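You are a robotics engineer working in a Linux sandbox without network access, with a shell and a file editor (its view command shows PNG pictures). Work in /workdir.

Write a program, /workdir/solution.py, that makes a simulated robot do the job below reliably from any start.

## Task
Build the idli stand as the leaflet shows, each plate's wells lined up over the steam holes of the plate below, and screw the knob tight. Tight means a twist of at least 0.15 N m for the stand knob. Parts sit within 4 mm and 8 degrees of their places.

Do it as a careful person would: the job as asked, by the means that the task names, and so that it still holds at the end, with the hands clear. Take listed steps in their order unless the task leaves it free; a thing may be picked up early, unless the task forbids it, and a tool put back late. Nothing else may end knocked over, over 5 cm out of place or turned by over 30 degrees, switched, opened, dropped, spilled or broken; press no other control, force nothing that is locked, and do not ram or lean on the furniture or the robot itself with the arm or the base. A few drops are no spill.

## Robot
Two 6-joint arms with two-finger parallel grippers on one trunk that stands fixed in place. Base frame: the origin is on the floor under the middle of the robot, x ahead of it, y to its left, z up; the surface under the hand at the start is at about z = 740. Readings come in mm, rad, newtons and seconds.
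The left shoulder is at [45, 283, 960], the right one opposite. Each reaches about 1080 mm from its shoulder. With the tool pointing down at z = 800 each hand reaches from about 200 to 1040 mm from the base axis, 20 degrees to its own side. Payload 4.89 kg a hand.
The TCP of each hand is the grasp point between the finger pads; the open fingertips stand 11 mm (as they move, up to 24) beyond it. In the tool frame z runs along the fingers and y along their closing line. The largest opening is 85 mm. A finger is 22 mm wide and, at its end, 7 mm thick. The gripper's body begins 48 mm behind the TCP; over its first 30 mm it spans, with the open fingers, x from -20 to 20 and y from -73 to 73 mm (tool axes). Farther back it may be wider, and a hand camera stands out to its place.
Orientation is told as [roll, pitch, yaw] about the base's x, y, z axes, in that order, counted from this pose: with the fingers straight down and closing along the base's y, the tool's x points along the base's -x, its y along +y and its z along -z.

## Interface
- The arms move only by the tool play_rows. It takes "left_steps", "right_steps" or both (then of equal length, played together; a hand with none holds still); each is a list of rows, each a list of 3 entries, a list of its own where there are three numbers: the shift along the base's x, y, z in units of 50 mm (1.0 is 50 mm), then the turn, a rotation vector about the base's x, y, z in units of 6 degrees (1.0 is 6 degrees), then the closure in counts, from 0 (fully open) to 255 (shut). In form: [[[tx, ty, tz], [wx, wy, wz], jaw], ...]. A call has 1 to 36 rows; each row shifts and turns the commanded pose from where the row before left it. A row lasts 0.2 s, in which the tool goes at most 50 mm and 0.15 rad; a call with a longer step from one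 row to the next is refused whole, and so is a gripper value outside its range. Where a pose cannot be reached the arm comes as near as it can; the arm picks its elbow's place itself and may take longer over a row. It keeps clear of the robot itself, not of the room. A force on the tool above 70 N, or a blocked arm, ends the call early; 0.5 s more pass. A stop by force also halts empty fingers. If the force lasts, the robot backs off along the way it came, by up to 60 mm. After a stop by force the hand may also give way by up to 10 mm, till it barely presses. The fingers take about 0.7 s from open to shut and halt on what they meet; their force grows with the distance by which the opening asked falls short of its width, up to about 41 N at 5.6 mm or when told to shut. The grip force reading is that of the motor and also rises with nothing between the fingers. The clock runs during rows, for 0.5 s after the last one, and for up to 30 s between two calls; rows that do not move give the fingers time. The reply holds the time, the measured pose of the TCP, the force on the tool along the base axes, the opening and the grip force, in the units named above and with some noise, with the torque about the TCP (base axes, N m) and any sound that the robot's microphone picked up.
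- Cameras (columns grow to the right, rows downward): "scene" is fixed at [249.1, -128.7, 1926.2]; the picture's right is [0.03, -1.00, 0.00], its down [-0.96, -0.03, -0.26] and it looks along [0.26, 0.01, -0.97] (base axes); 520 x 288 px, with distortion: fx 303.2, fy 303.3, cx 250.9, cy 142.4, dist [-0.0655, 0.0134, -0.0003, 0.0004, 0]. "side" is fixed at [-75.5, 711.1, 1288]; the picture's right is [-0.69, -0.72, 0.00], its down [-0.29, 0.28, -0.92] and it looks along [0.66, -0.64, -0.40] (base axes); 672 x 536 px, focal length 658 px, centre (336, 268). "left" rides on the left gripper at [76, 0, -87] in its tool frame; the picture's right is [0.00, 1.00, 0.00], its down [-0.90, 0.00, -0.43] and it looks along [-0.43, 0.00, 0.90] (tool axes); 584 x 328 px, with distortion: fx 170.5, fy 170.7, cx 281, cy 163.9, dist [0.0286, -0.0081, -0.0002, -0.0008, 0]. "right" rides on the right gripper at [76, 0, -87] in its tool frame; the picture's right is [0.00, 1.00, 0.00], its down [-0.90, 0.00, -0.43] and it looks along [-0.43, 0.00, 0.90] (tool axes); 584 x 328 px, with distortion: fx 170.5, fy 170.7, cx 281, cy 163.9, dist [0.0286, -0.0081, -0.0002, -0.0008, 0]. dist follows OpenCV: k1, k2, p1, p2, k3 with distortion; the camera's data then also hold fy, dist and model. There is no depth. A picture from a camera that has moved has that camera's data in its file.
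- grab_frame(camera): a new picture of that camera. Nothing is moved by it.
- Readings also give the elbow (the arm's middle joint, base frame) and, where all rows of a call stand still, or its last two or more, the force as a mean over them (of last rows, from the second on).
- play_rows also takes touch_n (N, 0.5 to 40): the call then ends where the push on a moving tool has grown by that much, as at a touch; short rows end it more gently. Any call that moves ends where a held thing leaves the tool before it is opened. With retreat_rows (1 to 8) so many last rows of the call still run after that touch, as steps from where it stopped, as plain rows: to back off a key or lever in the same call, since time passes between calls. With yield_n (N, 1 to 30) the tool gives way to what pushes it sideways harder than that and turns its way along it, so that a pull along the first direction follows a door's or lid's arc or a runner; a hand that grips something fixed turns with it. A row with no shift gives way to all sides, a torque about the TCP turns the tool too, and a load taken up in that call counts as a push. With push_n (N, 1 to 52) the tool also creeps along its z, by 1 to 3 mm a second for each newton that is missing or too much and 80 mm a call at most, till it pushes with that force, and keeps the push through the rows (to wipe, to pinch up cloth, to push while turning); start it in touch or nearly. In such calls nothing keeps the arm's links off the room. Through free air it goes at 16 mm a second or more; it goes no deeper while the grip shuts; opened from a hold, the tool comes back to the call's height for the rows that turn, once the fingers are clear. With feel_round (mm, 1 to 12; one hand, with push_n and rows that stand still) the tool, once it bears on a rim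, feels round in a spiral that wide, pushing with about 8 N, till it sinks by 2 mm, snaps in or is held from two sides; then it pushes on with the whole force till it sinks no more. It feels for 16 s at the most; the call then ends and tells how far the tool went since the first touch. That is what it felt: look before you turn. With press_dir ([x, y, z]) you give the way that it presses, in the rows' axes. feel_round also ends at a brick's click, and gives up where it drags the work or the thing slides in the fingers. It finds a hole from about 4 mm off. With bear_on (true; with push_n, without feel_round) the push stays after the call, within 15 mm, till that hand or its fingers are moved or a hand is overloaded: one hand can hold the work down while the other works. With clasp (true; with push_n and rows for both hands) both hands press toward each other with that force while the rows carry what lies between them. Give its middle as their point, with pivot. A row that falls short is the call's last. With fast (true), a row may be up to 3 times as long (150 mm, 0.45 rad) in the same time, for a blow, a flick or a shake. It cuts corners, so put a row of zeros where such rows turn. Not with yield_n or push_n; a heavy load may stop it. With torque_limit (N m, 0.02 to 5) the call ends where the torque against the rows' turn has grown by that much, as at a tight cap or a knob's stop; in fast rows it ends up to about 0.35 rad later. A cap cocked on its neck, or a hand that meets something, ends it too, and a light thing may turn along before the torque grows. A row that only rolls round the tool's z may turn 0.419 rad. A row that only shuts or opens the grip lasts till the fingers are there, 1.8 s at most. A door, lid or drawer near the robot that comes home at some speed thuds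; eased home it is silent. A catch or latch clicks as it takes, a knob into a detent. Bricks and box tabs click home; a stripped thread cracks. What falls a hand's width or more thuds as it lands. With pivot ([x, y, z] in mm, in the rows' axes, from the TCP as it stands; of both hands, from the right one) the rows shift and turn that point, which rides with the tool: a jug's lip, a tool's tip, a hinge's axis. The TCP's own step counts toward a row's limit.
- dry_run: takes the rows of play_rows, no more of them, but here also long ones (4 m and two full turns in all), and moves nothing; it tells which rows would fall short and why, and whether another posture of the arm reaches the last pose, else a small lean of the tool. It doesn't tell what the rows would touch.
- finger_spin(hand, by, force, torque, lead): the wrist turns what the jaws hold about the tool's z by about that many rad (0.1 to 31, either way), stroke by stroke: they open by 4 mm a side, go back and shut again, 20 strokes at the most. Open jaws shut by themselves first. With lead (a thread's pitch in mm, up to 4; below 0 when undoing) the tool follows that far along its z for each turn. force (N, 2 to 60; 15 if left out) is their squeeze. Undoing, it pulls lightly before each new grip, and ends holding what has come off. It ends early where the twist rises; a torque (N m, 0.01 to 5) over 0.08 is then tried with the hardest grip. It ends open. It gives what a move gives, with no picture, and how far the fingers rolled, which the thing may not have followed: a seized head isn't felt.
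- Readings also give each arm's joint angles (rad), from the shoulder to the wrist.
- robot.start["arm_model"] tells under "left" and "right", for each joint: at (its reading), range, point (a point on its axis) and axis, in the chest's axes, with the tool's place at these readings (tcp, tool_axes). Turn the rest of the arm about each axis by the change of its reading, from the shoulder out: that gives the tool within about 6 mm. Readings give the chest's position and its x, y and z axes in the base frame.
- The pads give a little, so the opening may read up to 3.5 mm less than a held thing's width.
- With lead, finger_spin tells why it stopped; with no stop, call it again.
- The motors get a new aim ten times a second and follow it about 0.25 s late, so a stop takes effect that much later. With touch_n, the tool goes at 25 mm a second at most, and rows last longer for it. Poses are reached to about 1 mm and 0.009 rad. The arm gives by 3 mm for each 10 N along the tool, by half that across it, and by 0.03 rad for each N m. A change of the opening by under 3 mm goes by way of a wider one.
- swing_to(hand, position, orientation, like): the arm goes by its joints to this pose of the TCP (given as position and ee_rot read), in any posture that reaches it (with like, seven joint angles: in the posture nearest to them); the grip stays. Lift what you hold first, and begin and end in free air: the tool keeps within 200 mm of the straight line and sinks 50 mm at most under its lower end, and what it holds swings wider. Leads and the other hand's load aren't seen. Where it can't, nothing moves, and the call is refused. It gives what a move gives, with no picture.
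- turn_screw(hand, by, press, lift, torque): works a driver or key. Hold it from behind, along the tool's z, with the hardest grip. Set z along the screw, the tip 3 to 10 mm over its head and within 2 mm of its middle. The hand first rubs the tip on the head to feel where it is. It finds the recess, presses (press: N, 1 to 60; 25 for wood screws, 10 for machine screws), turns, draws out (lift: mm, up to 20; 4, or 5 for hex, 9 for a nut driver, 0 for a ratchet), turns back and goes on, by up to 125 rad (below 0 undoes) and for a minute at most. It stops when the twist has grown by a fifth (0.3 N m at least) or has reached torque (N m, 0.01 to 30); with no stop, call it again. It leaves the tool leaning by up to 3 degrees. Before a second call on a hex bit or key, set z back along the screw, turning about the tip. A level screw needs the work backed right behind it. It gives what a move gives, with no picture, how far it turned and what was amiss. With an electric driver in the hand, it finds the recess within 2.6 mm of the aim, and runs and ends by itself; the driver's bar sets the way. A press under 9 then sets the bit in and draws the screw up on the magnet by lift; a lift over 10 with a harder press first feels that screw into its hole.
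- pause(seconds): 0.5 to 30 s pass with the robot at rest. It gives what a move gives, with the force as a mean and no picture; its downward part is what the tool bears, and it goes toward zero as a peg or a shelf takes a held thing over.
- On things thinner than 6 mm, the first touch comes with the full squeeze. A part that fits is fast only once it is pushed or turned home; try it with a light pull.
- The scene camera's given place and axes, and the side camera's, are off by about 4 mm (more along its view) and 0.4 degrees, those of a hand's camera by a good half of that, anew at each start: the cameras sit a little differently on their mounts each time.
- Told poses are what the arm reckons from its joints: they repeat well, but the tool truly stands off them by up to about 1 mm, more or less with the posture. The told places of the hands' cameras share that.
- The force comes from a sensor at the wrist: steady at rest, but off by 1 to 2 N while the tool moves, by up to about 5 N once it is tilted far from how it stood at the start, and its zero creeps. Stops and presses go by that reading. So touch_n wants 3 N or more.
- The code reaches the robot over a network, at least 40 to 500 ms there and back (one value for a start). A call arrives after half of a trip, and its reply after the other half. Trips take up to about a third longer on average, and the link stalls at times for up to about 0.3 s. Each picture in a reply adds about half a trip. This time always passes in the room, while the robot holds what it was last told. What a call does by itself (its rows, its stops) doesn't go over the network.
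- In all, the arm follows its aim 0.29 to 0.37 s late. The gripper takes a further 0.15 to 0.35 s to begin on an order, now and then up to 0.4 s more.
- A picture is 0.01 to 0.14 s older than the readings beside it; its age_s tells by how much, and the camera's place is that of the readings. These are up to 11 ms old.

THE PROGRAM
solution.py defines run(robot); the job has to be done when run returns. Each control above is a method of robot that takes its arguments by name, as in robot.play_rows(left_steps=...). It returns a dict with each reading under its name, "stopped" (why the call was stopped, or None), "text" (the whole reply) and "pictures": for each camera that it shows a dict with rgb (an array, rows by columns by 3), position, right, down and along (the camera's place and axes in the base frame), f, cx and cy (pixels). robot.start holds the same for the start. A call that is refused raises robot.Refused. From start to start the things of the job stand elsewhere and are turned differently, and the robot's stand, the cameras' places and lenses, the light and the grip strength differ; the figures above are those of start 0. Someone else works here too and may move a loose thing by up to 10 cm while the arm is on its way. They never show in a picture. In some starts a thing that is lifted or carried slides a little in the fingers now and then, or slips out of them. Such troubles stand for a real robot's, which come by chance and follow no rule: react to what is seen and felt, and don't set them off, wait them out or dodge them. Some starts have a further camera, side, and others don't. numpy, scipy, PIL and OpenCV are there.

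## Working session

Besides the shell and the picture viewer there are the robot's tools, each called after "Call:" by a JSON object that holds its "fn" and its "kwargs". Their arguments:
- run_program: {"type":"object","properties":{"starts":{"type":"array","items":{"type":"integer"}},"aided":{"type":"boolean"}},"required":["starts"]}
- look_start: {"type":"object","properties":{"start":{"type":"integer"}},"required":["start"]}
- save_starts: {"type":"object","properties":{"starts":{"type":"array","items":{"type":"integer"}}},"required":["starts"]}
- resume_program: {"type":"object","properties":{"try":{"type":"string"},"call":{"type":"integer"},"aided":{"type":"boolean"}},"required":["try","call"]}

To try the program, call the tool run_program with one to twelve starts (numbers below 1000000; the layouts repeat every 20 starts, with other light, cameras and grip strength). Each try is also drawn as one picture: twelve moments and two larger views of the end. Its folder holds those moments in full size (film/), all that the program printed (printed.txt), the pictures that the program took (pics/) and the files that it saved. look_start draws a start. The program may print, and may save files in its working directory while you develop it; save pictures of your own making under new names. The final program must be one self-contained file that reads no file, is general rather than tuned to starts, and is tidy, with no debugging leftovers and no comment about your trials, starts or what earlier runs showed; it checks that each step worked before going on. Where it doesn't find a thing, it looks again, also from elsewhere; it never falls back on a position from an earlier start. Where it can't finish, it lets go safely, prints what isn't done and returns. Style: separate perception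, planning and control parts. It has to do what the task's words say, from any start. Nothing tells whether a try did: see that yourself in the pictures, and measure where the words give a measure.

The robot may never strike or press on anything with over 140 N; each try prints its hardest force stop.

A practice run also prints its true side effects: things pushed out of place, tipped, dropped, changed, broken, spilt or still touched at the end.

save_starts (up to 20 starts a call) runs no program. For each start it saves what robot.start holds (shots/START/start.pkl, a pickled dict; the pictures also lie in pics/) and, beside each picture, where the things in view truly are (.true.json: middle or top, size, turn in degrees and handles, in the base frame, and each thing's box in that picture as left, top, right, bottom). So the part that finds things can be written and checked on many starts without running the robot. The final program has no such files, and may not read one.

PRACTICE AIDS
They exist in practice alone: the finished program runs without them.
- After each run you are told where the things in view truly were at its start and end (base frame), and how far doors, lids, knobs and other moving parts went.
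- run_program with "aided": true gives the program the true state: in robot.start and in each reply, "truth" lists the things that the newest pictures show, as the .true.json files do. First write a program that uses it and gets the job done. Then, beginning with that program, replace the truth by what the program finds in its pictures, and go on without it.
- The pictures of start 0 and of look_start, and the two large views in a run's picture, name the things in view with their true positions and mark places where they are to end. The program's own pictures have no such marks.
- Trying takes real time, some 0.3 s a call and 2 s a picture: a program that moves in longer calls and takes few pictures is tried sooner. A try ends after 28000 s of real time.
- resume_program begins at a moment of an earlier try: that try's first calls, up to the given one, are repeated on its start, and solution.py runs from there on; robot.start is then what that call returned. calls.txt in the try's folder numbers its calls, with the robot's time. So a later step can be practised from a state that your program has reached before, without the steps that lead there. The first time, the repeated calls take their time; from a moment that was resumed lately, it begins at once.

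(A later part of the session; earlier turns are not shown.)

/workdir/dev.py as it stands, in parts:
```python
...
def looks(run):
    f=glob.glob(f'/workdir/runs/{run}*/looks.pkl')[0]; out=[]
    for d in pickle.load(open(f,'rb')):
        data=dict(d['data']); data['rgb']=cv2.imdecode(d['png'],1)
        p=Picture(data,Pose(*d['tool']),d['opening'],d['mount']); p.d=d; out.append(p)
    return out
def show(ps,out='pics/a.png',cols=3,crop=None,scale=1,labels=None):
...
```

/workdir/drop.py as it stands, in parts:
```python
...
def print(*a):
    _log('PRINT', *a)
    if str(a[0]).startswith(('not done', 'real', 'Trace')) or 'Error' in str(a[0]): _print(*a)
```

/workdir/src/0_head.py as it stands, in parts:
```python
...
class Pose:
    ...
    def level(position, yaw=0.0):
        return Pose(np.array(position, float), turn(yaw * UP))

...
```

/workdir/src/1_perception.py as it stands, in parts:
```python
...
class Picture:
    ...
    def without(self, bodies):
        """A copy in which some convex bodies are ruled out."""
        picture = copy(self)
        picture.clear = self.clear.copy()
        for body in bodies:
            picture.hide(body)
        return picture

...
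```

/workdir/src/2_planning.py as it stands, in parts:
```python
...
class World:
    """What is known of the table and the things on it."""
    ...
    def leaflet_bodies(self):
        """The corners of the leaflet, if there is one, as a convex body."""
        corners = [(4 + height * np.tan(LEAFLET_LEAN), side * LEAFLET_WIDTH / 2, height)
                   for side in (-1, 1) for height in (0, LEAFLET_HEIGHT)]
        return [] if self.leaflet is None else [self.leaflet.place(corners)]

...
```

```bash
cd /workdir && cat src/3_control.py drop.py debug.py dev.py
```

```text
# ======================================================================================================
# Control
# ======================================================================================================

JAW_READY, JAW_WIDE, JAW_SHUT = 128, 110, 255
READY_OPENING, MM_PER_COUNT = 42.8, 0.31


def ready_jaw(kind):
    return JAW_WIDE if kind is KNOB else JAW_READY


def jaw_for(opening):
    return round(JAW_READY + (READY_OPENING - opening) / MM_PER_COUNT)


class Setback(Exception):
    """A step did not go as planned; it may be tried again after a new look."""


class Slip(Setback):
    """What the hand held has left it."""


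class Arm:
    """One arm with its gripper and camera."""

    def __init__(self, robot, side):
        self.robot, self.side = robot, side
        self.mount = np.zeros(6)
        self.jaw = JAW_READY
        self.read(robot.start)
        self.aim = self.tool

    def read(self, reply):
        self.reply = reply
        self.tool = Pose(np.array(reply[f'{self.side}_position'], float),
                         Rotation.from_euler('xyz', reply[f'{self.side}_ee_rot']).as_matrix() @ FINGERS_DOWN)
        self.opening = reply[f'{self.side}_opening']
        self.twist = reply[f'{self.side}_moment'][2]
        if self.jaw != JAW_SHUT:
            self.free_twist = self.twist

    @property
    def height(self):
        return self.tool.position[2]

    def look(self):
        data = self.robot.grab_frame(camera=self.side)['pictures'][self.side]
        return Picture(data, self.tool, self.opening, self.mount)

    def rows(self, poses):
        return [[((b.position - a.position) / 50).tolist(),
                 (Rotation.from_matrix(b.axes @ a.axes.T).as_rotvec(degrees=True) / 6).tolist(), self.jaw]
                for a, b in zip([self.aim, *poses], poses)]

    def would_reach(self, *paths):
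        """Whether the robot itself finds these paths, one after the other, within reach."""
        stride = 2 + sum(map(len, paths)) // 30
        rows = self.rows([pose for path in paths for pose in path[::-stride][::-1]])
        try:
            reply = self.robot.dry_run(**{f'{self.side}_steps': rows})
        except self.robot.Refused:
            return True
        return not any('fall short' in key for key in reply)

    def follow(self, poses, **options):
        """Plays a path; tells whether it was played to its end."""
        for first in range(0, len(poses), 36):
            chunk = poses[first:first + 36]
            self.read(self.robot.play_rows(**{f'{self.side}_steps': self.rows(chunk)}, **options))
            short = any('out of reach' in key for key in self.reply)
            self.aim = self.tool if short or self.reply['stopped'] or 'push_n' in options else chunk[-1]
            if short:
                raise Setback(f'the {self.side} arm fell short')
            if 'left the tool' in (self.reply['stopped'] or ''):
                raise Slip(f'a part slipped out of the {self.side} hand')
            if self.reply['stopped']:
                return False
        return True

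    def run(self, poses):
        """Plays a path through free air and comes to rest at its end."""
        if not self.follow(poses + poses[-1:]):
            raise Setback(f"the {self.side} arm was stopped: {self.reply['stopped']}")

    def move(self, *goals, pace=40.0):
        """Goes straight from pose to pose through free air."""
        self.run([pose for a, b in zip([self.aim, *goals], goals) for pose in blend(self.side, a, b, pace)])

    def trim(self):
        """Takes out what is left between the pose asked for and the pose reached."""
        goal = self.aim
        if gap(goal.position, self.tool.position) > 0.45 or np.abs(goal.axes - self.tool.axes).max() > 0.008:
            self.aim = self.tool
            self.move(goal)

    def lower(self, z, touch=3.5, pace=4.0):
        """Goes straight down to this height; tells whether it met something first, twice at the same height."""
        last = np.inf
        while not self.follow(blend(self.side, self.aim, self.aim.at_height(z), pace), touch_n=touch):
            if last - self.height < 0.8:
                return True
            last, touch = self.height, min(touch + 2, 8)
        return False

    def feel_for_hole(self):
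        self.follow([self.aim] * 3, push_n=8, feel_round=4, press_dir=[0, 0, -1])

    def set_jaw(self, jaw):
        self.jaw = jaw
        self.follow([self.aim])

    def holds(self, kind, slack=0.0):
        return self.jaw == JAW_SHUT and max(kind.widths[0] - slack, 2) <= self.opening <= kind.widths[1] + slack

    def roll(self, angle, pace, **options):
        """Turns the upright hand about its own axis; tells whether it got all the way."""
        steps = np.linspace(0, angle, int(np.ceil(abs(angle) / pace)) + 1)[1:]
        return self.follow([self.aim.nudged([0, 0, 0, 0, 0, -step]) for step in steps], **options)

    def press(self, push, roll=0.0):
        """Pushes along the fingers, turns by a small angle and tells the twist that is then felt at rest."""
        end = self.aim.nudged([0, 0, 0, 0, 0, -roll])
        self.follow([self.aim.nudged([0, 0, 0, 0, 0, -roll / 2]), end, end, end, end], push_n=push)
        return self.twist

    def roll_position(self):
        """How far the hand is turned anticlockwise from the middle of the wrist's range."""
        return wrap(attitude(self.tool)[2] - easy_heading(self.side, self.tool.position))



# ---------------- practice-only drop test ----------------
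_D = {'rng': None, 'levels': None, 'seen': [], 'dropped': None}
_travel = Builder.travel
def _travel2(self, goal):
    if _D['rng'] is None:
        _D['rng'] = rng = np.random.default_rng(int(abs(self.arm.robot.start['left_position'][0] * 10 + self.arm.robot.start['right_position'][1] * 1000)) + 1)
        _D['levels'] = sorted(rng.choice(7, 3, replace=False, p=np.array([1, 1.2, 1, 1.3, 0.8, 1, 1]) / 7.3)); _D['last'] = _D['levels'][-1]
    level = len(self.world.stack)
    if self.load and _S['stack'] == ['fit_next'] and level in _D['levels']:
        _D['levels'].remove(level)
        arm, w = self.arm, self.world; self.rise()
        plate = self.load.hold if self.load.part.kind is PLATE else None
        route = next(plan_routes(w, arm.side, arm.aim, goal, plate))
        if plate is not None: route = route + blend(arm.side, goal, self.raised(self.plan.put), 25)
        where = [(p @ self.load.hold).position for p in route]
        ok = [i for i, q in enumerate(where) if 20 < gap(q, w.stand.position) < (150 if plate is not None else 125) or any(gap(q, o.position) < (130 if plate is not None else 80) for o in w.loose if o.kind is PLATE)] or [len(route) - 2]
        route = route + route[-1:] * 4
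        k = max(0, int(_D['rng'].choice(ok)) - 1)
        rows = arm.rows(route)[:k + 4]
        for r in rows[k:]: r[2] = 90
        for i in (0, 36) if len(rows) > 36 else (0,): arm.read(arm.robot.play_rows(**{f'{arm.side}_steps': rows[i:i + 36]}))
        arm.aim = arm.tool
        arm.set_jaw(JAW_SHUT); _D['dropped'] = self.load.part.kind
        _log('FORCED DROP', self.load.part.kind.name, 'level', level, route[k].position, 'to stand', int(gap(route[k].position, w.stand.position)))
        raise Slip('FORCED')
    return _travel(self, goal)
Builder.travel = _travel2
_look3 = Arm.look
def _look4(self):
    p = _look3(self); _D['seen'] += _S['truth'] or []; return p
Arm.look = _look4
_survey = Builder.survey
def _survey2(self):
    _D['seen'] = []
    try: _survey(self)
    finally:
        if _D['dropped']:
            T = list({tuple(t['centre']): t for t in _D['seen']}.values()); foot = [t for t in T if 'foot' in t['name']]
            odd = [t for t in foot if t['tilt'] > 1]
            for t in T:
                c = np.array(t['centre'], float)
                if 'foot' in t['name'] or 'leaflet' in t['name'] or foot and gap(c, foot[0]['centre']) < 4: continue
                near = min([gap(c, o['centre']) for o in T if o is not t and ('plate' in o['name'] or 'foot' in o['name']) and gap(c, o['centre']) > 2] + [999])
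                if 'plate' in t['name'] and (t['tilt'] > 1 or c[2] != 754 or near < 190) or 'plate' not in t['name'] and (c[2] > 756 or near < 125): odd.append(t); t['near'] = int(near)
            _log('OUTCOME', _D['dropped'].name, [(t['name'][-6:], t['centre'], t['tilt'], t.get('near')) for t in odd] or 'plain', 'stand', foot and foot[0]['centre'], len(T))
            _D['dropped'] = None
Builder.survey = _survey2
_fit_next = Builder.fit_next
def _fit2(self):
    if len(self.world.stack) > _D.get('last', 9): self.tight = True
    else: _fit_next(self)
Builder.fit_next = _fit2
def _tighten(self): self.tight = True
Builder.tighten = _tighten
MOST_SETBACKS = 11
def print(*a):
    _log('PRINT', *a)
    if str(a[0]).startswith(('not done', 'real', 'Trace')) or 'Error' in str(a[0]): _print(*a)


# ---------------- practice-only logging ----------------
import pickle, time, traceback
np.set_printoptions(suppress=True, precision=1, linewidth=200)
_LOG = open('log.txt', 'w'); _S = {'clock': 0, 'depth': 0, 'truth': None, 'n': 0, 'pics': [], 'stack': [], 'b': None}
_T0 = time.time()
_print = print
def _log(*a):
    _print(f"{_S['n']:3d} {_S['clock']:6.1f} {time.time() - _T0:4.0f} " + ' ' * _S['depth'], *a, file=_LOG); _LOG.flush()
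def _fmt(v):
    if isinstance(v, Part):
        if v.upright: return f'{v.kind.name}{v.position}y{np.degrees(v.pose.yaw):.1f}' + '?' * (not v.checked)
        return f'{v.kind.name}{v.middle}T{np.degrees(v.pose.tilt):.0f}a{np.degrees(axis_heading(v) or 0):.0f}' + 'P' * v.perched
    if isinstance(v, Pose): return f'{v.position}h{np.degrees(attitude(v)[2]):.0f}l{-np.degrees(attitude(v)[1]):.0f}'
    if isinstance(v, Kind): return v.name
    if isinstance(v, (float, np.floating)): return f'{v:.2f}'
    if isinstance(v, (list, Picture)): return '..'
    return str(v)
def _near(kind, pos):
    if not _S['truth']: return ''
    c = [t for t in _S['truth'] if kind.name in t['name']]
    if not c: return ''
    t = min(c, key=lambda t: np.linalg.norm(np.array(t['centre']) - pos))
    return f" TRUE {t['centre']} y{t['yaw']} t{t['tilt']}"
class _Robot:
    def __init__(s, r): s._r = r; s.start = r.start; s.Refused = r.Refused
    def __getattr__(s, name):
        f = getattr(s._r, name)
        def call(**k):
            rep = f(**k); _S['n'] += 1
            _S['clock'] = rep.get('clock', _S['clock'])
            if rep.get('truth'): _S['truth'] = rep['truth']
            if name == 'play_rows':
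                d = 'left' if 'left_steps' in k else 'right'
                opt = {a: b for a, b in k.items() if 'steps' not in a}
                extra = {a[:60]: str(v)[:90] for a, v in rep.items() if not a.startswith(('left_', 'right_', 'chest', 'right joints', 'left joints', 'stopped')) and a not in ('text', 'truth', 'pictures', 'clock')}
                if opt or rep['stopped'] or extra or len(k[d + '_steps']) == 1:
                    _log('.', d[0], len(k[d + '_steps']), opt or '', rep[d + '_position'], 'F', rep[d + '_force'], 'Mz', rep[d + '_moment'][2], 'o', rep[d + '_opening'], 'q6', rep[d + '_joint angles'][-1], str(rep['stopped'] or '')[:70], extra or '')
            if name == 'dry_run' and 'every row is in reach' not in rep: _log('dry', rep['text'][:300])
            return rep
        return call
def _wrap(name):
    f = getattr(Builder, name)
    def g(self, *a, **k):
        _S['b'] = self
        _log(name, self.arm.side[0], *[_fmt(v) for v in a]); _S['depth'] += 1; _S['stack'].append(name)
        try: r = f(self, *a, **k)
        except Setback as e:
            if not hasattr(e, 'told'): _log('!!', e); e.told = 1
            raise
        except Unfinished:
            _log('  truth', [(t['name'][-6:], t['centre'], t['tilt']) for t in _S['truth'] or []]); raise
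        finally: _S['depth'] -= 1; _S['stack'].pop()
        w = self.world
        if name in ('survey', 'note_plates', 'search_supports'): _log('  =', w.bounds, w.leaflet and (w.leaflet.position, round(np.degrees(w.leaflet.yaw))), _fmt(w.stand), *[_fmt(p) for p in w.loose])
        if name == 'calibrate': _log('  = table', round(w.table_z, 2), 'mount', self.arm.mount[:3], np.degrees(self.arm.mount[3:]) * 10)
        if name in ('locate', 'inspect'): _log('  =', _fmt(a[0]), _near(a[0].kind, a[0].position), getattr(self, 'dbg', ''))
        if name in ('find_stand', 'check_seat'): _log('  =', _fmt(w.stand), _near(FOOT, w.stand.position), 'askew', round(np.degrees(self.askew), 1))
        if name in ('pick', 'check_before_threading') and self.load:
            p = self.arm.tool @ self.load.hold
            _log('  = hold', self.load.hold.position, 'at', p.position, f'y{np.degrees(p.yaw):.1f} t{np.degrees(p.tilt):.1f}', _near(self.load.part.kind, p.position), getattr(self, 'dbg', ''))
        if name in ('check_plate', 'feel_seat'): _log('  =', r, getattr(self, 'dbg', ''), _fmt(w.stand), _near(PLATE, w.seat(len(w.stack)).position + 12 * UP))
        self.dbg = ''
        return r
    setattr(Builder, name, g)
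for _n in 'survey calibrate locate inspect find_stand look_at_stand pick set_down relocate fit_next check_before_threading thread check_seat feel_seat turn_plate tighten recover let_go note_plates search_supports make_room'.split():
    if hasattr(Builder, _n): _wrap(_n)
_fsp, _fpe, _fpl = fit_small_part, find_perched, find_plates
def fit_small_part(*a):
    r = _fsp(*a); _log('fit', [f'{f:.2f}' for f, _ in r]); return r
def find_perched(pictures, support, kind):
    r = _fpe(pictures, support, kind); s, p = max(r, key=lambda e: e[0])
    _log('perched on', _fmt(support), f'{s:.2f}', _fmt(p), _near(kind, p.middle)); return r
def find_plates(*a):
    r = _fpl(*a)
    for q in r: _log('plate', _fmt(Part(PLATE, q, True)), _near(PLATE, Part(PLATE, q).middle))
    return r
_look = Arm.look
def _look2(self):
    p = _look(self); b = _S['b']
    _S['pics'].append(dict(n=_S['n'], tag='/'.join(_S['stack']), side=self.side, tool=(self.tool.position, self.tool.axes), opening=self.opening, mount=self.mount, truth=_S['truth'], table=b.world.table_z,
                           level=len(b.world.stack), load=b.load and (b.load.part.kind.name, b.load.hold.position, b.load.hold.axes), stand=b.world.stand and (b.world.stand.position, b.world.stand.pose.yaw),
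                           loose=[(q.kind.name, q.pose.position, q.pose.axes) for q in b.world.loose], leaflet=b.world.leaflet and (b.world.leaflet.position, b.world.leaflet.yaw), bounds=b.world.bounds,
                           data={k: v for k, v in p.data.items() if k != 'rgb'}, png=cv2.imencode('.png', p.data['rgb'])[1]))
    _log('pic', len(_S['pics']) - 1)
    return p
Arm.look = _look2
_run = run
def run(robot):
    t = time.time()
    try: _run(_Robot(robot))
    except Exception:
        _log(traceback.format_exc()); _print('CRASH', traceback.format_exc()[-200:])
    finally:
        pickle.dump(_S['pics'], open('looks.pkl', 'wb')); print('real s', int(time.time() - t), 'clock', _S['clock'])
import json,glob,pickle,sys,time
import numpy as np, cv2
np.set_printoptions(suppress=True,precision=2,linewidth=200)
exec(''.join(open(f).read() for f in sorted(glob.glob('/workdir/src/*.py'))))
_a=np.radians(25.36)
CAM=Pose(np.array([76,0,-87.]),np.column_stack([[0,1,0],[-np.cos(_a),0,-np.sin(_a)],[-np.sin(_a),0,np.cos(_a)]]))
def pic(path,opening=42,mount=np.zeros(6)):
    c=json.load(open(path.replace('.png','.json'))); c['rgb']=cv2.imread(path)[:,:,::-1].copy()
    told=Pose(np.array(c['position']),np.column_stack([c['right'],c['down'],c['along']]))
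    return Picture(c,told@CAM.inverse(),opening,np.array(mount,float))
def truth(s):
    th={}
    for f in glob.glob(f'/workdir/shots/{s%20}/pics/*.true.json'):
        for t in json.load(open(f))['things']: th[(t['name'],tuple(t['centre']))]=t
    return list(th.values())
def tile(ims,out,cols):
    H=max(i.shape[0] for i in ims); W=max(i.shape[1] for i in ims)
    ims=[cv2.copyMakeBorder(np.ascontiguousarray(i),0,H-i.shape[0],0,W-i.shape[1],0) for i in ims]
    while len(ims)%cols: ims.append(np.zeros_like(ims[0]))
    cv2.imwrite(out,np.vstack([np.hstack(ims[i:i+cols]) for i in range(0,len(ims),cols)]))
def looks(run):
    f=glob.glob(f'/workdir/runs/{run}*/looks.pkl')[0]; out=[]
    for d in pickle.load(open(f,'rb')):
        data=dict(d['data']); data['rgb']=cv2.imdecode(d['png'],1)
        p=Picture(data,Pose(*d['tool']),d['opening'],d['mount']); p.d=d; out.append(p)
    return out
def show(ps,out='pics/a.png',cols=3,crop=None,scale=1,labels=None):
    ims=[]
    for i,p in enumerate(ps):
        im=getattr(p,'im',None)
        if im is None: im=p.data['rgb'][:,:,::-1].copy()
        if crop: im=im[crop[1]:crop[3],crop[0]:crop[2]]
        im=cv2.resize(im,None,fx=scale,fy=scale,interpolation=cv2.INTER_CUBIC)
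        cv2.putText(im,labels[i] if labels else f"{p.d['n']} {p.d['side'][0]} {p.d['tag'][-26:]}",(4,14),0,0.45,(0,255,255)); ims.append(im)
    tile(ims,out,cols)
```

```bash
cd /workdir && for s in 40 50 41 43 44 48 49 47 53; do echo "=== $s"; grep -E 'FORCED|OUTCOME|PRINT|perched on' runs/020_start$s/log.txt | cut -c1-230; done
```

```text
=== 40
 92  126.5  260   PRINT spacer fitted, part 1 of 7
110  148.0  298   FORCED DROP plate level 1 [ 456.  -123.1  939.7] to stand 66
110  148.0  298   !! FORCED
110  148.0  298  PRINT setback: FORCED
153  199.3  384  OUTCOME plate [(' plate', [487.0, -122.0, 759.0], 7, 92)] stand [416.0, -181.0, 811.0] 9
153  199.3  388   PRINT picking up a plate before going on
215  297.4  539   PRINT plate fitted, part 2 of 7
230  320.9  569   FORCED DROP spacer level 2 [ 493.2 -302.9  939.7] to stand 143
230  320.9  569   !! FORCED
230  320.9  569  PRINT setback: FORCED
263  359.2  625  OUTCOME spacer plain stand [415.0, -183.0, 811.0] 9
274  382.1  652   PRINT picking up a spacer before going on
298  422.3  709   PRINT picking up a spacer before going on
351  511.1  845   PRINT spacer fitted, part 3 of 7
387  558.1  925   PRINT plate fitted, part 4 of 7
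402  582.5  958   FORCED DROP spacer level 4 [ 456.9 -233.8  939.7] to stand 66
402  582.5  958   !! FORCED
402  582.5  958  PRINT setback: FORCED
435  620.1 1014  OUTCOME spacer [('spacer', [431.0, -228.0, 811.0], 90, 47)] stand [413.0, -184.0, 811.0] 9
448  648.5 1050  PRINT setback: no arm can carry the spacer
454  657.8 1062  PRINT setback: no arm can carry the spacer
460  666.8 1074  PRINT setback: no arm can carry the spacer
466  675.7 1086  PRINT setback: no arm can carry the spacer
472  684.7 1098  PRINT setback: no arm can carry the spacer
478  693.7 1110  PRINT setback: no arm can carry the spacer
484  702.9 1122  PRINT setback: no arm can carry the spacer
490  712.0 1134  PRINT setback: no arm can carry the spacer
496  720.9 1145  PRINT setback: no arm can carry the spacer
496  720.9 1145  PRINT not done (too many setbacks): fitting spacer, plate, knob and tightening the knob
499  723.3 1148  PRINT real s 1147 clock 723.3
=== 50
 94  158.7  294   PRINT spacer fitted, part 1 of 7
124  205.7  373   PRINT plate fitted, part 2 of 7
139  232.2  408   FORCED DROP spacer level 2 [ 547.4 -241.9  939.9] to stand 284
139  232.2  408   !! FORCED
139  232.2  408  PRINT setback: FORCED
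161  258.8  453  OUTCOME spacer [('spacer', [576.0, -245.0, 751.0], 90, 53)] stand [579.0, 41.0, 811.0] 9
200  334.7  562   PRINT spacer fitted, part 3 of 7
218  361.6  601   FORCED DROP plate level 3 [616.6 -90.6 939.9] to stand 134
218  361.6  601   !! FORCED
218  361.6  601  PRINT setback: FORCED
352  583.5  906  OUTCOME plate [('spacer', [645.0, -143.0, 753.0], 83, 51), (' plate', [621.0, -97.0, 772.0], 18, 143)] stand [579.0, 40.0, 811.0] 9
364  619.1  946  PRINT setback: a plate is not to be found
484  825.8 1219   PRINT picking up a plate before going on
548  940.9 1381   PRINT plate fitted, part 4 of 7
550  946.6 1385  PRINT setback: no arm can carry the spacer
556  960.2 1401  PRINT setback: no arm can carry the spacer
562  973.7 1416  PRINT setback: no arm can carry the spacer
568  987.3 1432  PRINT setback: no arm can carry the spacer
574 1000.9 1448  PRINT setback: no arm can carry the spacer
580 1014.7 1465  PRINT setback: no arm can carry the spacer
586 1028.5 1481  PRINT setback: no arm can carry the spacer
592 1042.1 1496  PRINT setback: no arm can carry the spacer
598 1055.6 1511  PRINT setback: no arm can carry the spacer
598 1055.6 1511  PRINT not done (too many setbacks): fitting spacer, plate, knob and tightening the knob
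601 1058.9 1514  PRINT real s 1513 clock 1058.9
=== 41
 88  124.7  242   PRINT spacer fitted, part 1 of 7
111  155.0  292   FORCED DROP plate level 1 [607.  237.6 940.1] to stand 66
111  155.0  292   !! FORCED
111  155.0  292  PRINT setback: FORCED
156  209.6  375  OUTCOME plate [(' plate', [603.0, 222.0, 759.0], 6, 94)] stand [610.0, 316.0, 811.0] 9
156  209.6  378   PRINT picking up a plate before going on
168  233.9  413  PRINT setback: a part slipped out of the left hand
243  334.7  567   PRINT plate fitted, part 2 of 7
258  354.4  594  PRINT setback: a part slipped out of the right hand
320  441.5  727   PRINT spacer fitted, part 3 of 7
343  469.2  771   FORCED DROP plate level 3 [592.1 401.5 940.1] to stand 88
343  469.2  771   !! FORCED
343  469.2  771  PRINT setback: FORCED
366  491.9  809  OUTCOME plate plain stand [610.0, 315.0, 811.0] 9
415  566.8  909  PRINT setback: a part slipped out of the left hand
501  680.9 1076   PRINT plate fitted, part 4 of 7
503  684.0 1080  PRINT setback: no arm can carry the spacer
509  693.4 1092  PRINT setback: no arm can carry the spacer
515  701.7 1103  PRINT setback: no arm can carry the spacer
521  710.0 1113  PRINT setback: no arm can carry the spacer
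527  718.1 1124  PRINT setback: no arm can carry the spacer
533  726.1 1134  PRINT setback: no arm can carry the spacer
539  734.2 1145  PRINT setback: no arm can carry the spacer
539  734.2 1145  PRINT not done (too many setbacks): fitting spacer, plate, knob and tightening the knob
542  736.7 1148  PRINT real s 1147 clock 736.7
=== 43
 81  114.8  210   FORCED DROP spacer level 0 [460.2 -84.9 940. ] to stand 72
 81  114.8  210   !! FORCED
 81  114.8  210  PRINT setback: FORCED
115  153.0  273  OUTCOME spacer [('spacer', [469.0, -74.0, 754.0], 2, 58)] stand [467.0, -16.0, 811.0] 9
151  222.0  386   PRINT spacer fitted, part 1 of 7
182  263.4  462   PRINT plate fitted, part 2 of 7
207  301.0  520   PRINT spacer fitted, part 3 of 7
230  332.4  566   FORCED DROP plate level 3 [512.2  36.3 940. ] to stand 66
230  332.4  566   !! FORCED
230  332.4  566  PRINT setback: FORCED
273  385.4  645  OUTCOME plate [(' plate', [533.0, 66.0, 773.0], 21, 105), ('spacer', [468.0, -74.0, 754.0], 2, 58)] stand [467.0, -16.0, 811.0] 9
282  408.1  673  PRINT setback: a spacer is not where it was
312  451.9  738  PRINT setback: a spacer is not where it was
342  492.4  798  PRINT setback: a spacer is not where it was
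372  536.3  860  PRINT setback: a spacer is not where it was
402  574.7  916   PRINT picking up a plate before going on
466  673.6 1065   PRINT plate fitted, part 4 of 7
468  678.3 1069  PRINT setback: no arm can carry the spacer
474  690.0 1084  PRINT setback: no arm can carry the spacer
480  701.2 1097  PRINT setback: no arm can carry the spacer
486  712.4 1111  PRINT setback: no arm can carry the spacer
492  723.4 1125  PRINT setback: no arm can carry the spacer
498  734.5 1138  PRINT setback: no arm can carry the spacer
498  734.5 1138  PRINT not done (too many setbacks): fitting spacer, plate, knob and tightening the knob
501  737.0 1141  PRINT real s 1140 clock 737.0
=== 44
 91  113.8  236   PRINT spacer fitted, part 1 of 7
121  147.5  304   PRINT plate fitted, part 2 of 7
134  164.2  332   FORCED DROP spacer level 2 [ 628.1 -208.3  940. ] to stand 155
134  164.2  332   !! FORCED
134  164.2  332  PRINT setback: FORCED
167  194.1  389  OUTCOME spacer [('spacer', [716.0, -123.0, 775.0], 57, 44)] stand [714.0, -79.0, 811.0] 9
189  229.1  440  PRINT setback: a part slipped out of the right hand
222  270.1  505   PRINT picking up a spacer before going on
246  307.9  559   PRINT picking up a spacer before going on
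298  388.2  678   PRINT spacer fitted, part 3 of 7
333  430.0  749   PRINT plate fitted, part 4 of 7
334  430.0  749   PRINT turning the top plate, which is 7 degrees off
351  453.1  791  PRINT setback: no arm can carry the spacer
357  464.3  806  PRINT setback: no arm can carry the spacer
363  475.3  822  PRINT setback: no arm can carry the spacer
369  486.3  836  PRINT setback: no arm can carry the spacer
375  497.1  850  PRINT setback: no arm can carry the spacer
381  508.0  865  PRINT setback: no arm can carry the spacer
387  519.0  879  PRINT setback: no arm can carry the spacer
393  529.8  894  PRINT setback: no arm can carry the spacer
399  540.8  908  PRINT setback: no arm can carry the spacer
405  551.8  921  PRINT setback: no arm can carry the spacer
405  551.8  921  PRINT not done (too many setbacks): fitting spacer, plate, knob and tightening the knob
408  553.8  924  PRINT real s 924 clock 553.8
=== 48
 74  102.8  200  PRINT setback: the spacer is no longer under the hand
 84  120.9  229  PRINT setback: a spacer has been moved
101  150.8  274   FORCED DROP spacer level 0 [ 708.6 -195.9  940. ] to stand 145
101  150.8  274   !! FORCED
101  150.8  274  PRINT setback: FORCED
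135  189.3  332  OUTCOME spacer plain stand [650.0, -63.0, 811.0] 9
144  203.8  356   PRINT picking up a spacer before going on
184  280.2  461  PRINT setback: a part slipped out of the right hand
246  376.9  600   PRINT spacer fitted, part 1 of 7
269  409.2  644   FORCED DROP plate level 1 [663.9 -20.7 940. ] to stand 44
269  409.2  644   !! FORCED
269  409.2  644  PRINT setback: FORCED
446  661.4  970  OUTCOME plate [(' plate', [672.0, -32.0, 818.0], 60, 39)] stand [649.0, -64.0, 811.0] 9
449  675.8  986  PRINT setback: a plate is not to be found
619  932.0 1306  PRINT not done (a plate is not to be found): fitting plate, spacer, plate, spacer, plate, knob and tightening the knob
622  938.3 1310  PRINT real s 1310 clock 938.3
=== 49
 81  109.0  203   FORCED DROP spacer level 0 [ 458.8 -105.4  939.7] to stand 65
 81  109.0  203   !! FORCED
 81  109.0  203  PRINT setback: FORCED
114  143.6  261  OUTCOME spacer [('spacer', [504.0, -113.0, 752.0], 165, 86)] stand [459.0, -39.0, 811.0] 9
125  165.1  290   PRINT moving a foot before going on
155  206.3  351  PRINT setback: a part slipped out of the left hand
189  249.8  423   PRINT picking up a spacer before going on
247  354.5  562   PRINT spacer fitted, part 1 of 7
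282  400.8  631   PRINT plate fitted, part 2 of 7
307  433.8  687   PRINT spacer fitted, part 3 of 7
342  477.9  762   PRINT plate fitted, part 4 of 7
369  513.6  829   PRINT spacer fitted, part 5 of 7
392  544.5  875   FORCED DROP plate level 5 [490.1  39.2 939.7] to stand 66
392  544.5  875   !! FORCED
392  544.5  875  PRINT setback: FORCED
509  694.7 1089  OUTCOME plate [(' plate', [466.0, 96.0, 803.0], 43, 107)] stand [446.0, -10.0, 811.0] 9
512  704.3 1100  PRINT setback: a plate is not to be found
607  819.9 1266   PRINT picking up a plate before going on
642  879.1 1349   PRINT turning the top plate, which is 10 degrees off
688  932.5 1448   PRINT plate fitted, part 6 of 7
701  953.8 1474   FORCED DROP knob level 6 [ 509.9 -110.6  939.7] to stand 117
701  953.8 1474   !! FORCED
701  953.8 1474  PRINT setback: FORCED
734  987.2 1521  OUTCOME knob [('d knob', [514.0, -106.0, 753.0], 0, 116)] stand [446.0, -11.0, 811.0] 9
749 1014.5 1553  PRINT setback: a knob is not where it was
788 1067.8 1619  PRINT setback: a knob is not where it was
818 1107.8 1662   PRINT moving a foot before going on
829 1124.1 1682  PRINT setback: a part slipped out of the left hand
833 1129.2 1687   PRINT moving a foot before going on
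851 1147.9 1714   PRINT picking up a knob before going on
859 1162.0 1727  PRINT setback: the fingers closed to 0.0 mm, which is no knob
871 1182.9 1748  PRINT setback: a knob is not where it was
901 1224.2 1805   PRINT moving a foot before going on
925 1258.3 1860  PRINT setback: a knob is not where it was
1008 1365.5 2017   PRINT moving a foot before going on
1023 1386.0 2053   PRINT picking up a knob before going on
1029 1393.7 2062  PRINT setback: the fingers closed to 0.0 mm, which is no knob
1029 1393.7 2062  PRINT not done (too many setbacks): fitting knob and tightening the knob
1034 1402.9 2072  PRINT real s 2072 clock 1402.9
=== 47
 94  131.9  260   PRINT spacer fitted, part 1 of 7
112  153.2  297   FORCED DROP plate level 1 [664.1 -79.5 939.7] to stand 110
112  153.2  297   !! FORCED
112  153.2  297  PRINT setback: FORCED
157  205.8  386  OUTCOME plate [(' plate', [662.0, -95.0, 756.0], 3, 99)] stand [576.0, -145.0, 811.0] 9
157  205.8  390   PRINT picking up a plate before going on
225  312.9  560   PRINT plate fitted, part 2 of 7
250  347.0  614   PRINT spacer fitted, part 3 of 7
268  369.4  649   FORCED DROP plate level 3 [ 563.  -103.9  939.7] to stand 44
268  369.4  649   !! FORCED
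268  369.4  649  PRINT setback: FORCED
387  518.8  869  OUTCOME plate [(' plate', [530.0, -60.0, 776.0], 23, 99)] stand [578.0, -147.0, 811.0] 9
387  518.8  871   PRINT picking up a plate before going on
422  583.5  959   PRINT turning the top plate, which is 6 degrees off
469  644.5 1067   PRINT plate fitted, part 4 of 7
494  697.0 1190   PRINT spacer fitted, part 5 of 7
530  744.5 1268   PRINT plate fitted, part 6 of 7
545  767.9 1301   FORCED DROP knob level 6 [ 634.  -196.1  939.7] to stand 73
545  767.9 1301   !! FORCED
545  767.9 1301  PRINT setback: FORCED
579  803.6 1350  OUTCOME knob [('d knob', [597.0, -203.0, 859.0], 94, 58)] stand [579.0, -147.0, 811.0] 9
588  822.6 1374   PRINT moving a foot before going on
600  842.2 1400  PRINT setback: a part slipped out of the right hand
604  847.3 1406   PRINT moving a foot before going on
619  866.0 1441   PRINT picking up a knob before going on
625  877.0 1453  PRINT setback: the fingers closed to 0.0 mm, which is no knob
639  900.5 1481  PRINT setback: a knob is not where it was
669  939.8 1536  PRINT setback: a knob is not where it was
739 1027.4 1658  PRINT setback: a knob is not where it was
807 1112.2 1763  PRINT setback: a knob is not where it was
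881 1202.7 1882   perched on plate[ 548.1 -101.   839.7]y26.3 0.55 knob[ 566.5 -158.8  859.8]T90a60P  TRUE [567.0, -157.0, 859.0] y-31.0 t94
881 1202.7 1883   PRINT picking up a knob before going on
909 1254.2 1956   PRINT picking up a knob before going on
953 1324.8 2054  PRINT setback: a part slipped out of the left hand
984 1363.3 2106   PRINT picking up a knob before going on
1037 1447.3 2232   PRINT knob fitted, part 7 of 7
1037 1447.3 2232  PRINT the stand is built and its knob is tight
1040 1453.3 2238  PRINT real s 2238 clock 1453.3
=== 53
 79  108.2  216   FORCED DROP spacer level 0 [ 653.1 -174.   939.7] to stand 137
 79  108.2  216   !! FORCED
 79  108.2  216  PRINT setback: FORCED
112  144.8  277  OUTCOME spacer plain stand [577.0, -57.0, 811.0] 9
123  167.3  307   PRINT picking up a spacer before going on
130  179.4  322  PRINT setback: a part slipped out of the right hand
165  226.8  394   PRINT picking up a spacer before going on
171  237.5  406  PRINT setback: the fingers closed to 25.5 mm, which is no spacer
183  257.6  432   PRINT picking up a spacer before going on
189  268.9  444  PRINT setback: the fingers closed to 0.0 mm, which is no spacer
230  336.6  548   PRINT spacer fitted, part 1 of 7
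253  366.3  590   FORCED DROP plate level 1 [617.2  78.  939.7] to stand 142
253  366.3  590   !! FORCED
253  366.3  590  PRINT setback: FORCED
275  386.8  623  OUTCOME plate [(' plate', [626.0, 85.0, 754.0], 0, 151)] stand [576.0, -58.0, 811.0] 9
305  473.1  778  PRINT setback: a spacer is not where it was
337  517.6  843   PRINT moving a plate before going on
406  620.7  997   PRINT plate fitted, part 2 of 7
435  672.8 1079   PRINT spacer fitted, part 3 of 7
453  694.5 1112   FORCED DROP plate level 3 [ 582.1 -105.9  939.7] to stand 44
453  694.5 1112   !! FORCED
453  694.5 1112  PRINT setback: FORCED
596  881.7 1373  OUTCOME plate [(' plate', [579.0, -157.0, 777.0], 24, 97)] stand [576.0, -60.0, 811.0] 9
619  932.7 1430  PRINT setback: the stand cannot be made out
775 1156.9 1707  PRINT setback: the stand cannot be made out
931 1379.1 1964  PRINT setback: the stand cannot be made out
1087 1601.6 2249  PRINT setback: the stand cannot be made out
1131 1662.9 2323   PRINT picking up a plate before going on
1196 1755.7 2443   PRINT plate fitted, part 4 of 7
1196 1755.7 2443  PRINT the stand is built and its knob is tight
1199 1761.6 2449  PRINT real s 2448 clock 1761.6
```

```bash
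cd /workdir && awk '$1>=402 && $1<=456' runs/020_start40/log.txt | grep -v ' pic ' | cut -c1-260; echo ======; awk '$1>=139 && $1<=175' runs/020_start50/log.txt | grep -v ' pic ' | cut -c1-260 | head -30
```

```text
402  582.5  958   . r 1  [406.7, -177.2, 939.2] F [0.6, 2.5, 0.1] Mz -0.18 o 0.0 q6 1.319  
402  582.5  958   FORCED DROP spacer level 4 [ 456.9 -233.8  939.7] to stand 66
402  582.5  958   !! FORCED
402  582.5  958  PRINT setback: FORCED
402  582.5  958  recover r
403  583.5  959   . r 1  [406.7, -177.3, 939.2] F [0.6, 2.6, 0.1] Mz -0.18 o 0.0 q6 1.319  
403  583.5  959   let_go r
404  585.0  961    . r 1  [406.7, -177.3, 939.2] F [0.5, 2.5, 0.4] Mz -0.16 o 42.6 q6 1.319  
404  585.0  961  check_seat r
404  585.0  961   look_at_stand r None
407  588.8  966    find_stand r ..
407  588.8  966      = foot[ 412.8 -184.4  739.7]y-24.5  TRUE [414.0, -183.0, 811.0] y-25.0 t0 askew 0.0
407  588.8  966   feel_seat r spacer
411  596.2  973    . r 6 {'touch_n': 4} [407.3, -178.7, 859.6] F [0.7, 2.7, 0.4] Mz -0.17 o 42.6 q6 1.318  
412  597.8  976    . r 1  [407.4, -178.5, 859.7] F [2.1, 3.2, 0.7] Mz -0.12 o 6.1 q6 1.316  
412  597.8  976    let_go r
413  599.4  979     . r 1  [407.5, -178.5, 859.7] F [1.0, 2.7, 0.3] Mz -0.18 o 42.9 q6 1.328  
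415  602.2  982     = False  foot[ 412.8 -184.4  739.7]y-24.5  TRUE [413.0, -184.0, 814.0] y-160.0 t0
415  602.2  982    = foot[ 412.8 -184.4  739.7]y-24.5  TRUE [413.0, -184.0, 811.0] y-25.0 t0 askew 0.0
415  602.2  982  survey r
435  620.1 1014    = (array([ 182., -772.]), array([1026.,  528.])) (array([ 814., -420.,  740.]), 0) foot[ 412.8 -184.4  739.7]y-24.5 plate[769.6 370.1 739.7]y-10.0 knob[820.9 -80.8 739.7]y0.0 spacer[ 807.  -247.2  739.7]y0.0?
435  620.1 1014  OUTCOME spacer [('spacer', [431.0, -228.0, 811.0], 90, 47)] stand [413.0, -184.0, 811.0] 9
435  620.1 1014  inspect l spacer[ 807.  -247.2  739.7]y0.0?
446  642.0 1042   fit ['0.71', '0.58']
446  642.0 1042    = spacer[ 813.3 -268.1  748.7]T90a122  TRUE [431.0, -228.0, 811.0] y-106.0 t90 
446  642.0 1042  make_room r
446  642.0 1043  fit_next r
448  648.5 1050   !! no arm can carry the spacer
448  648.5 1050  PRINT setback: no arm can carry the spacer
448  648.5 1050  recover r
448  648.5 1050   let_go r
449  649.7 1052    . r 1  [452.9, -561.0, 1069.8] F [0.6, 0.7, 0.0] Mz 0.0 o 48.6 q6 -0.667  
449  649.7 1052  make_room r
449  649.7 1053  look_at_stand r
452  654.1 1059   find_stand r ..
452  654.1 1059     = foot[ 411.9 -185.1  739.7]y-24.5  TRUE [413.0, -184.0, 811.0] y-25.0 t0 askew 0.0
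452  654.1 1059  fit_next r
454  657.8 1062   !! no arm can carry the spacer
454  657.8 1062  PRINT setback: no arm can carry the spacer
454  657.8 1062  recover r
454  657.8 1062   let_go r
455  658.8 1063    . r 1  [452.5, -561.2, 1069.9] F [0.9, 0.8, -0.4] Mz -0.02 o 48.6 q6 -0.668  
455  658.8 1063  make_room r
455  658.8 1064  look_at_stand r
======
139  232.2  408   . r 1  [556.5, -121.3, 939.1] F [0.1, -1.6, -1.1] Mz 0.13 o 0.0 q6 0.276  
139  232.2  408   FORCED DROP spacer level 2 [ 547.4 -241.9  939.9] to stand 284
139  232.2  408   !! FORCED
139  232.2  408  PRINT setback: FORCED
139  232.2  408  recover r
140  233.5  409   . r 1  [556.5, -121.3, 939.1] F [0.2, -1.1, -1.1] Mz 0.08 o 0.0 q6 0.276  
140  233.5  409   let_go r
141  235.4  411    . r 1  [556.5, -121.3, 939.1] F [0.0, -1.0, -0.8] Mz 0.08 o 42.0 q6 0.276  
141  235.4  411  survey r
161  258.8  453    = (array([ 178., -624.]), array([1022.,  680.])) (array([ 754., -228.,  740.]), 0) foot[577.2  40.6 739.9]y-8.8 plate[ 567.4 -193.8  739.9]y13.0 plate[721.1 502.3 739.9]y0.0 knob[745.1  60.7 739.9]y0.0 spacer[ 671.4 -402.8  739.9]y0.0 spacer
161  258.8  453  OUTCOME spacer [('spacer', [576.0, -245.0, 751.0], 90, 53)] stand [579.0, 41.0, 811.0] 9
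161  258.8  453  inspect l spacer[748.2 -16.8 739.9]y0.0?
170  279.2  479   fit ['0.70', '0.65']
170  279.2  479    = spacer[774.2 -11.6 739.9]y0.0  TRUE [579.0, 41.0, 758.0] y16.0 t0 
170  279.2  479  make_room l
170  279.2  481  look_at_stand l
173  287.2  490   find_stand l ..
173  287.2  490     = foot[577.4  40.4 739.9]y-8.8  TRUE [579.0, 41.0, 811.0] y-99.0 t0 askew 0.0
173  287.2  490  fit_next l
```

```bash
cd /workdir && grep -E '  = \(|inspect|fit |  = spacer|  = knob' runs/020_start41/log.txt | cut -c1-330 | sed -n 1,40p; echo =====; grep -E '  = \(|inspect|fit |  = spacer|  = knob' runs/020_start43/log.txt | cut -c1-330 | sed -n 1,30p
```

```text
 20   16.8   47    = (array([ 278., -624.]), array([1118.,  680.])) (array([ 914., -272.,  740.]), 0) foot[611.1 301.7 740. ]y0.0 plate[ 675.1 -207.9  740. ]y0.0 plate[865.6 105.8 740. ]y0.0 plate[958.9 427.9 740. ]y0.0 knob[ 835.2 -153.5  740. ]y0.0 spacer[ 649.2 -451.9  740. ]y0.0 spacer[ 599.7 -346.1  740. ]y0.0 spacer[ 777.1
 67   90.8  179     = spacer[ 600.3 -341.8  740.1]y0.0  TRUE [601.0, -341.0, 750.0] y-134.0 t0 
156  209.6  372     = (array([ 278., -624.]), array([1118.,  680.])) (array([ 914., -272.,  740.]), 0) foot[608.1 303.8 740.1]y27.8 plate[ 676.9 -205.2  740.1]y1.6 plate[958.9 427.9 740.1]y0.0 plate[601.8 222.  757.7]T6a0P
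156  209.6  375    = (array([ 278., -624.]), array([1118.,  680.])) (array([ 914., -272.,  740.]), 0) foot[608.1 303.8 740.1]y27.8 plate[ 676.9 -205.2  740.1]y1.6 plate[958.9 427.9 740.1]y0.0 plate[601.8 222.  757.7]T6a0P knob[ 835.2 -153.5  740.1]y0.0 spacer[ 649.2 -451.9  740.1]y0.0 spacer[ 777.1 -385.9  740.1]y0.0
192  257.6  449    = (array([ 278., -624.]), array([1118.,  680.])) (array([ 914., -272.,  740.]), 0) foot[608.1 303.8 740.1]y27.8 plate[ 676.9 -205.2  740.1]y1.6 plate[500.1  68.8 740.1]y0.0? plate[958.9 427.9 740.1]y0.0 knob[ 835.2 -153.5  740.1]y0.0 spacer[ 649.2 -451.9  740.1]y0.0 spacer[ 777.1 -385.9  740.1]y0.0
192  257.6  449  inspect r plate[500.1  68.8 740.1]y0.0?
204  277.3  476     = (array([ 278., -624.]), array([1118.,  680.])) (array([ 914., -272.,  740.]), 0) foot[608.1 303.8 740.1]y27.8 plate[ 676.9 -205.2  740.1]y1.6 plate[958.9 427.9 740.1]y0.0 knob[ 835.2 -153.5  740.1]y0.0 spacer[ 649.2 -451.9  740.1]y0.0 spacer[ 777.1 -385.9  740.1]y0.0 plate[500.1  69.8 740.1]y92.4
249  341.4  575     = spacer[ 778.6 -379.5  740.1]y0.0  TRUE [780.0, -378.0, 750.0] y-97.0 t0 
281  376.3  630    = (array([ 278., -624.]), array([1118.,  680.])) (array([ 914., -272.,  740.]), 0) foot[609.  315.2 740.1]y29.1 plate[ 676.9 -205.2  740.1]y1.6 plate[958.9 427.9 740.1]y0.0 knob[ 835.2 -153.5  740.1]y0.0 spacer[ 649.2 -451.9  740.1]y0.0 spacer[ 897.8 -128.1  740.1]y0.0?
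281  376.3  630  inspect l spacer[ 897.8 -128.1  740.1]y0.0?
292  397.0  654   fit ['0.70', '0.53']
292  397.0  654    = spacer[ 910.3 -133.6  749.1]T90a97  TRUE [900.0, -335.0, 749.0] y-24.0 t90 
299  408.5  670     = spacer[ 649.8 -447.1  740.1]y0.0  TRUE [651.0, -446.0, 750.0] y-132.0 t0 
366  491.9  809    = (array([ 278., -624.]), array([1118.,  680.])) (array([ 914., -272.,  740.]), 0) foot[609.1 315.  740.1]y29.2 plate[ 676.9 -205.2  740.1]y1.6 plate[958.6 427.1 740.1]y0.0? knob[ 835.2 -153.5  740.1]y0.0 spacer[ 903.7 -229.3  740.1]y0.0?
366  491.9  809  inspect r plate[958.6 427.1 740.1]y0.0?
380  516.6  841     = (array([ 278., -624.]), array([1118.,  680.])) (array([ 914., -272.,  740.]), 0) foot[609.1 315.  740.1]y29.2 plate[ 676.9 -205.2  740.1]y1.6 knob[ 835.2 -153.5  740.1]y0.0 spacer[ 903.7 -229.3  740.1]y0.0? plate[964.2 428.6 740.1]y80.4
380  516.6  841  inspect l spacer[ 903.7 -229.3  740.1]y0.0?
391  535.5  864   fit ['0.70', '0.65']
391  535.5  864    = spacer[ 915.5 -248.3  749.1]T90a91  TRUE [900.0, -335.0, 749.0] y-24.0 t90 
438  589.9  945    = (array([ 278., -624.]), array([1118.,  680.])) (array([ 914., -272.,  740.]), 0) foot[608.9 315.  740.1]y29.2 plate[ 676.9 -205.2  740.1]y1.6 plate[960.9 425.6 740.1]y0.0? knob[ 835.2 -153.5  740.1]y0.0 spacer[ 900.1 -147.   740.1]y0.0?
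438  589.9  945  inspect r plate[960.9 425.6 740.1]y0.0?
452  609.8  970     = (array([ 278., -624.]), array([1118.,  680.])) (array([ 914., -272.,  740.]), 0) foot[608.9 315.  740.1]y29.2 plate[ 676.9 -205.2  740.1]y1.6 knob[ 835.2 -153.5  740.1]y0.0 spacer[ 900.1 -147.   740.1]y0.0? plate[965.3 426.5 740.1]y80.3
452  609.8  970  inspect l spacer[ 900.1 -147.   740.1]y0.0?
463  628.4  995   fit ['0.80', '0.64']
463  628.4  995    = spacer[ 911.1 -124.1  749.1]T90a93  TRUE [900.0, -335.0, 749.0] y-24.0 t90 
=====
 20   17.7   49    = (array([ 226., -764.]), array([1078.,  544.])) (array([ 866., -420.,  740.]), 0) foot[465.3 -12.7 740. ]y0.0 plate[ 630.2 -277.5  740. ]y0.0 plate[800.  112.8 740. ]y0.0 plate[681.9 384.1 740. ]y0.0 knob[ 822.  -357.8  740. ]y0.0 spacer[ 465.3 -204.4  740. ]y0.0 spacer[ 674.  -487.9  740. ]y0.0 spacer[ 790. 
 72  100.5  190     = spacer[ 468.  -208.7  740. ]y-0.0  TRUE [467.0, -209.0, 750.0] y132.0 t0 
115  153.0  273    = (array([ 226., -764.]), array([1078.,  544.])) (array([ 866., -420.,  740.]), 0) foot[467.2 -13.9 740. ]y0.0 plate[ 633.8 -280.9  740. ]y-37.3 plate[800.  112.8 740. ]y0.0 plate[684.5 388.1 740. ]y-8.6 knob[ 822.  -357.8  740. ]y0.0 spacer[ 674.  -487.9  740. ]y0.0 spacer[ 790.  -491.8  740. ]y0.0 spacer[ 86
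115  153.0  273  inspect r spacer[ 865.5 -196.3  740. ]y0.0?
124  170.3  296   fit ['0.69', '0.67']
124  170.3  296    = spacer[ 900.3 -227.5  740. ]y0.0  TRUE [794.0, -495.0, 750.0] y37.0 t0 
128  180.4  313     = spacer[ 678.7 -490.   740. ]y-0.0  TRUE [678.0, -492.0, 750.0] y9.0 t0 
186  268.6  470     = spacer[ 793.7 -493.7  740. ]y0.0  TRUE [794.0, -495.0, 750.0] y37.0 t0 
273  385.4  642     = (array([ 226., -764.]), array([1078.,  544.])) (array([ 866., -420.,  740.]), 0) foot[469.6 -14.4 740. ]y-6.8 plate[684.5 388.1 740. ]y-8.6 plate[533.3  68.2 772.8]T21a0P
273  385.4  645    = (array([ 226., -764.]), array([1078.,  544.])) (array([ 866., -420.,  740.]), 0) foot[469.6 -14.4 740. ]y-6.8 plate[684.5 388.1 740. ]y-8.6 plate[533.3  68.2 772.8]T21a0P knob[ 822.  -357.8  740. ]y0.0 spacer[ 436.7 -131.7  740. ]y0.0?
273  385.4  645  inspect r spacer[ 436.7 -131.7  740. ]y0.0?
282  408.1  673   fit ['0.48', '0.20']
303  431.6  710    = (array([ 226., -764.]), array([1078.,  544.])) (array([ 866., -420.,  740.]), 0) foot[469.6 -14.4 740. ]y-6.8 plate[533.3  68.2 772.8]T21a0P plate[684.5 388.1 740. ]y-8.6 knob[ 822.  -357.8  740. ]y0.0 spacer[ 407.4 -111.8  740. ]y0.0?
303  431.6  710  inspect l spacer[ 407.4 -111.8  740. ]y0.0?
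312  451.9  738   fit ['0.26', '0.25']
333  473.3  773    = (array([ 226., -764.]), array([1078.,  544.])) (array([ 866., -420.,  740.]), 0) foot[469.6 -14.4 740. ]y-6.8 plate[533.3  68.2 772.8]T21a0P plate[684.5 388.1 740. ]y-8.6 knob[ 822.  -357.8  740. ]y0.0 spacer[ 435.3 -130.1  740. ]y0.0?
333  473.3  773  inspect r spacer[ 435.3 -130.1  740. ]y0.0?
342  492.4  798   fit ['0.51', '0.22']
363  515.2  834    = (array([ 226., -764.]), array([1078.,  544.])) (array([ 866., -420.,  740.]), 0) foot[469.6 -14.4 740. ]y-6.8 plate[533.3  68.2 772.8]T21a0P plate[684.5 388.1 740. ]y-8.6 knob[ 822.  -357.8  740. ]y0.0 spacer[ 410.2 -114.4  740. ]y0.0?
363  515.2  834  inspect l spacer[ 410.2 -114.4  740. ]y0.0?
372  536.3  860   fit ['0.40', '0.28']
393  557.5  894    = (array([ 226., -764.]), array([1078.,  544.])) (array([ 866., -420.,  740.]), 0) foot[469.6 -14.4 740. ]y-6.8 plate[533.3  68.2 772.8]T21a0P plate[684.5 388.1 740. ]y-8.6 knob[ 822.  -357.8  740. ]y0.0 spacer[ 865.9 -198.9  740. ]y0.0?
393  557.5  894  inspect r spacer[ 865.9 -198.9  740. ]y0.0?
402  574.7  913   fit ['0.67', '0.62']
402  574.7  913    = spacer[ 893.  -212.7  749. ]T90a20  TRUE [468.0, -74.0, 754.0] y137.0 t2 
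421  610.2  967  inspect l plate[682.9 168.6 738.3]y58.9?
433  627.3  992     = (array([ 226., -764.]), array([1078.,  544.])) (array([ 866., -420.,  740.]), 0) foot[469.6 -14.4 740. ]y-6.8 plate[684.5 388.1 740. ]y-8.6 knob[ 822.  -357.8  740. ]y0.0 spacer[ 893.  -212.7  749. ]T90a20 plate[685.4 167.5 740. ]y149.5
```

```bash
cd /workdir && cat > t22.py <<'EOF'
from dev import *
ps=[]
for run,lo,hi in (('020_start40',436,446),('020_start41',453,463),('020_start43',394,402),('020_start50',162,170)):
    L=[p for p in looks(run) if lo<=p.d['n']<=hi]
    for p in L[:3]:
        w=World(table_z=p.d['table'],leaflet=Pose.level(*p.d['leaflet']))
        im=p.data['rgb'][:,:,::-1].copy()
        q=p.without(w.leaflet_bodies())
        c,_=cv2.findContours((q.clear>0).astype(np.uint8),cv2.RETR_LIST,cv2.CHAIN_APPROX_NONE)
        cv2.drawContours(im,c,-1,(0,255,0),1)
        p.im=im; ps.append(p)
    print(run,[t for t in L[0].d['truth'] if 'leaf' in t['name']], L[0].d['leaflet'])
show(ps,cols=3)
EOF
python3 t22.py
```

```text
020_start40 [{'name': 'leaflet', 'centre': [905.0, -409.0, 873.0], 'size': [420.0, 193.0, 265.0], 'yaw': -89.0, 'tilt': 0, 'foot_top_z': [740.0, 1005.0]}] (array([ 814., -420.,  740.]), np.float64(0.0))
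020_start41 [{'name': 'leaflet', 'centre': [1009.0, -258.0, 873.0], 'size': [420.0, 193.0, 265.0], 'yaw': -88.0, 'tilt': 0, 'foot_top_z': [740.0, 1005.0]}] (array([ 914., -272.,  740.]), np.float64(0.0))
020_start43 [{'name': 'leaflet', 'centre': [964.0, -421.0, 873.0], 'size': [420.0, 193.0, 265.0], 'yaw': -90.0, 'tilt': 0, 'foot_top_z': [740.0, 1005.0]}] (array([ 866., -420.,  740.]), np.float64(0.0))
020_start50 [{'name': 'leaflet', 'centre': [850.0, -220.0, 873.0], 'size': [420.0, 193.0, 265.0], 'yaw': -89.0, 'tilt': 0, 'foot_top_z': [740.0, 1005.0]}] (array([ 754., -228.,  740.]), np.float64(0.0))
```

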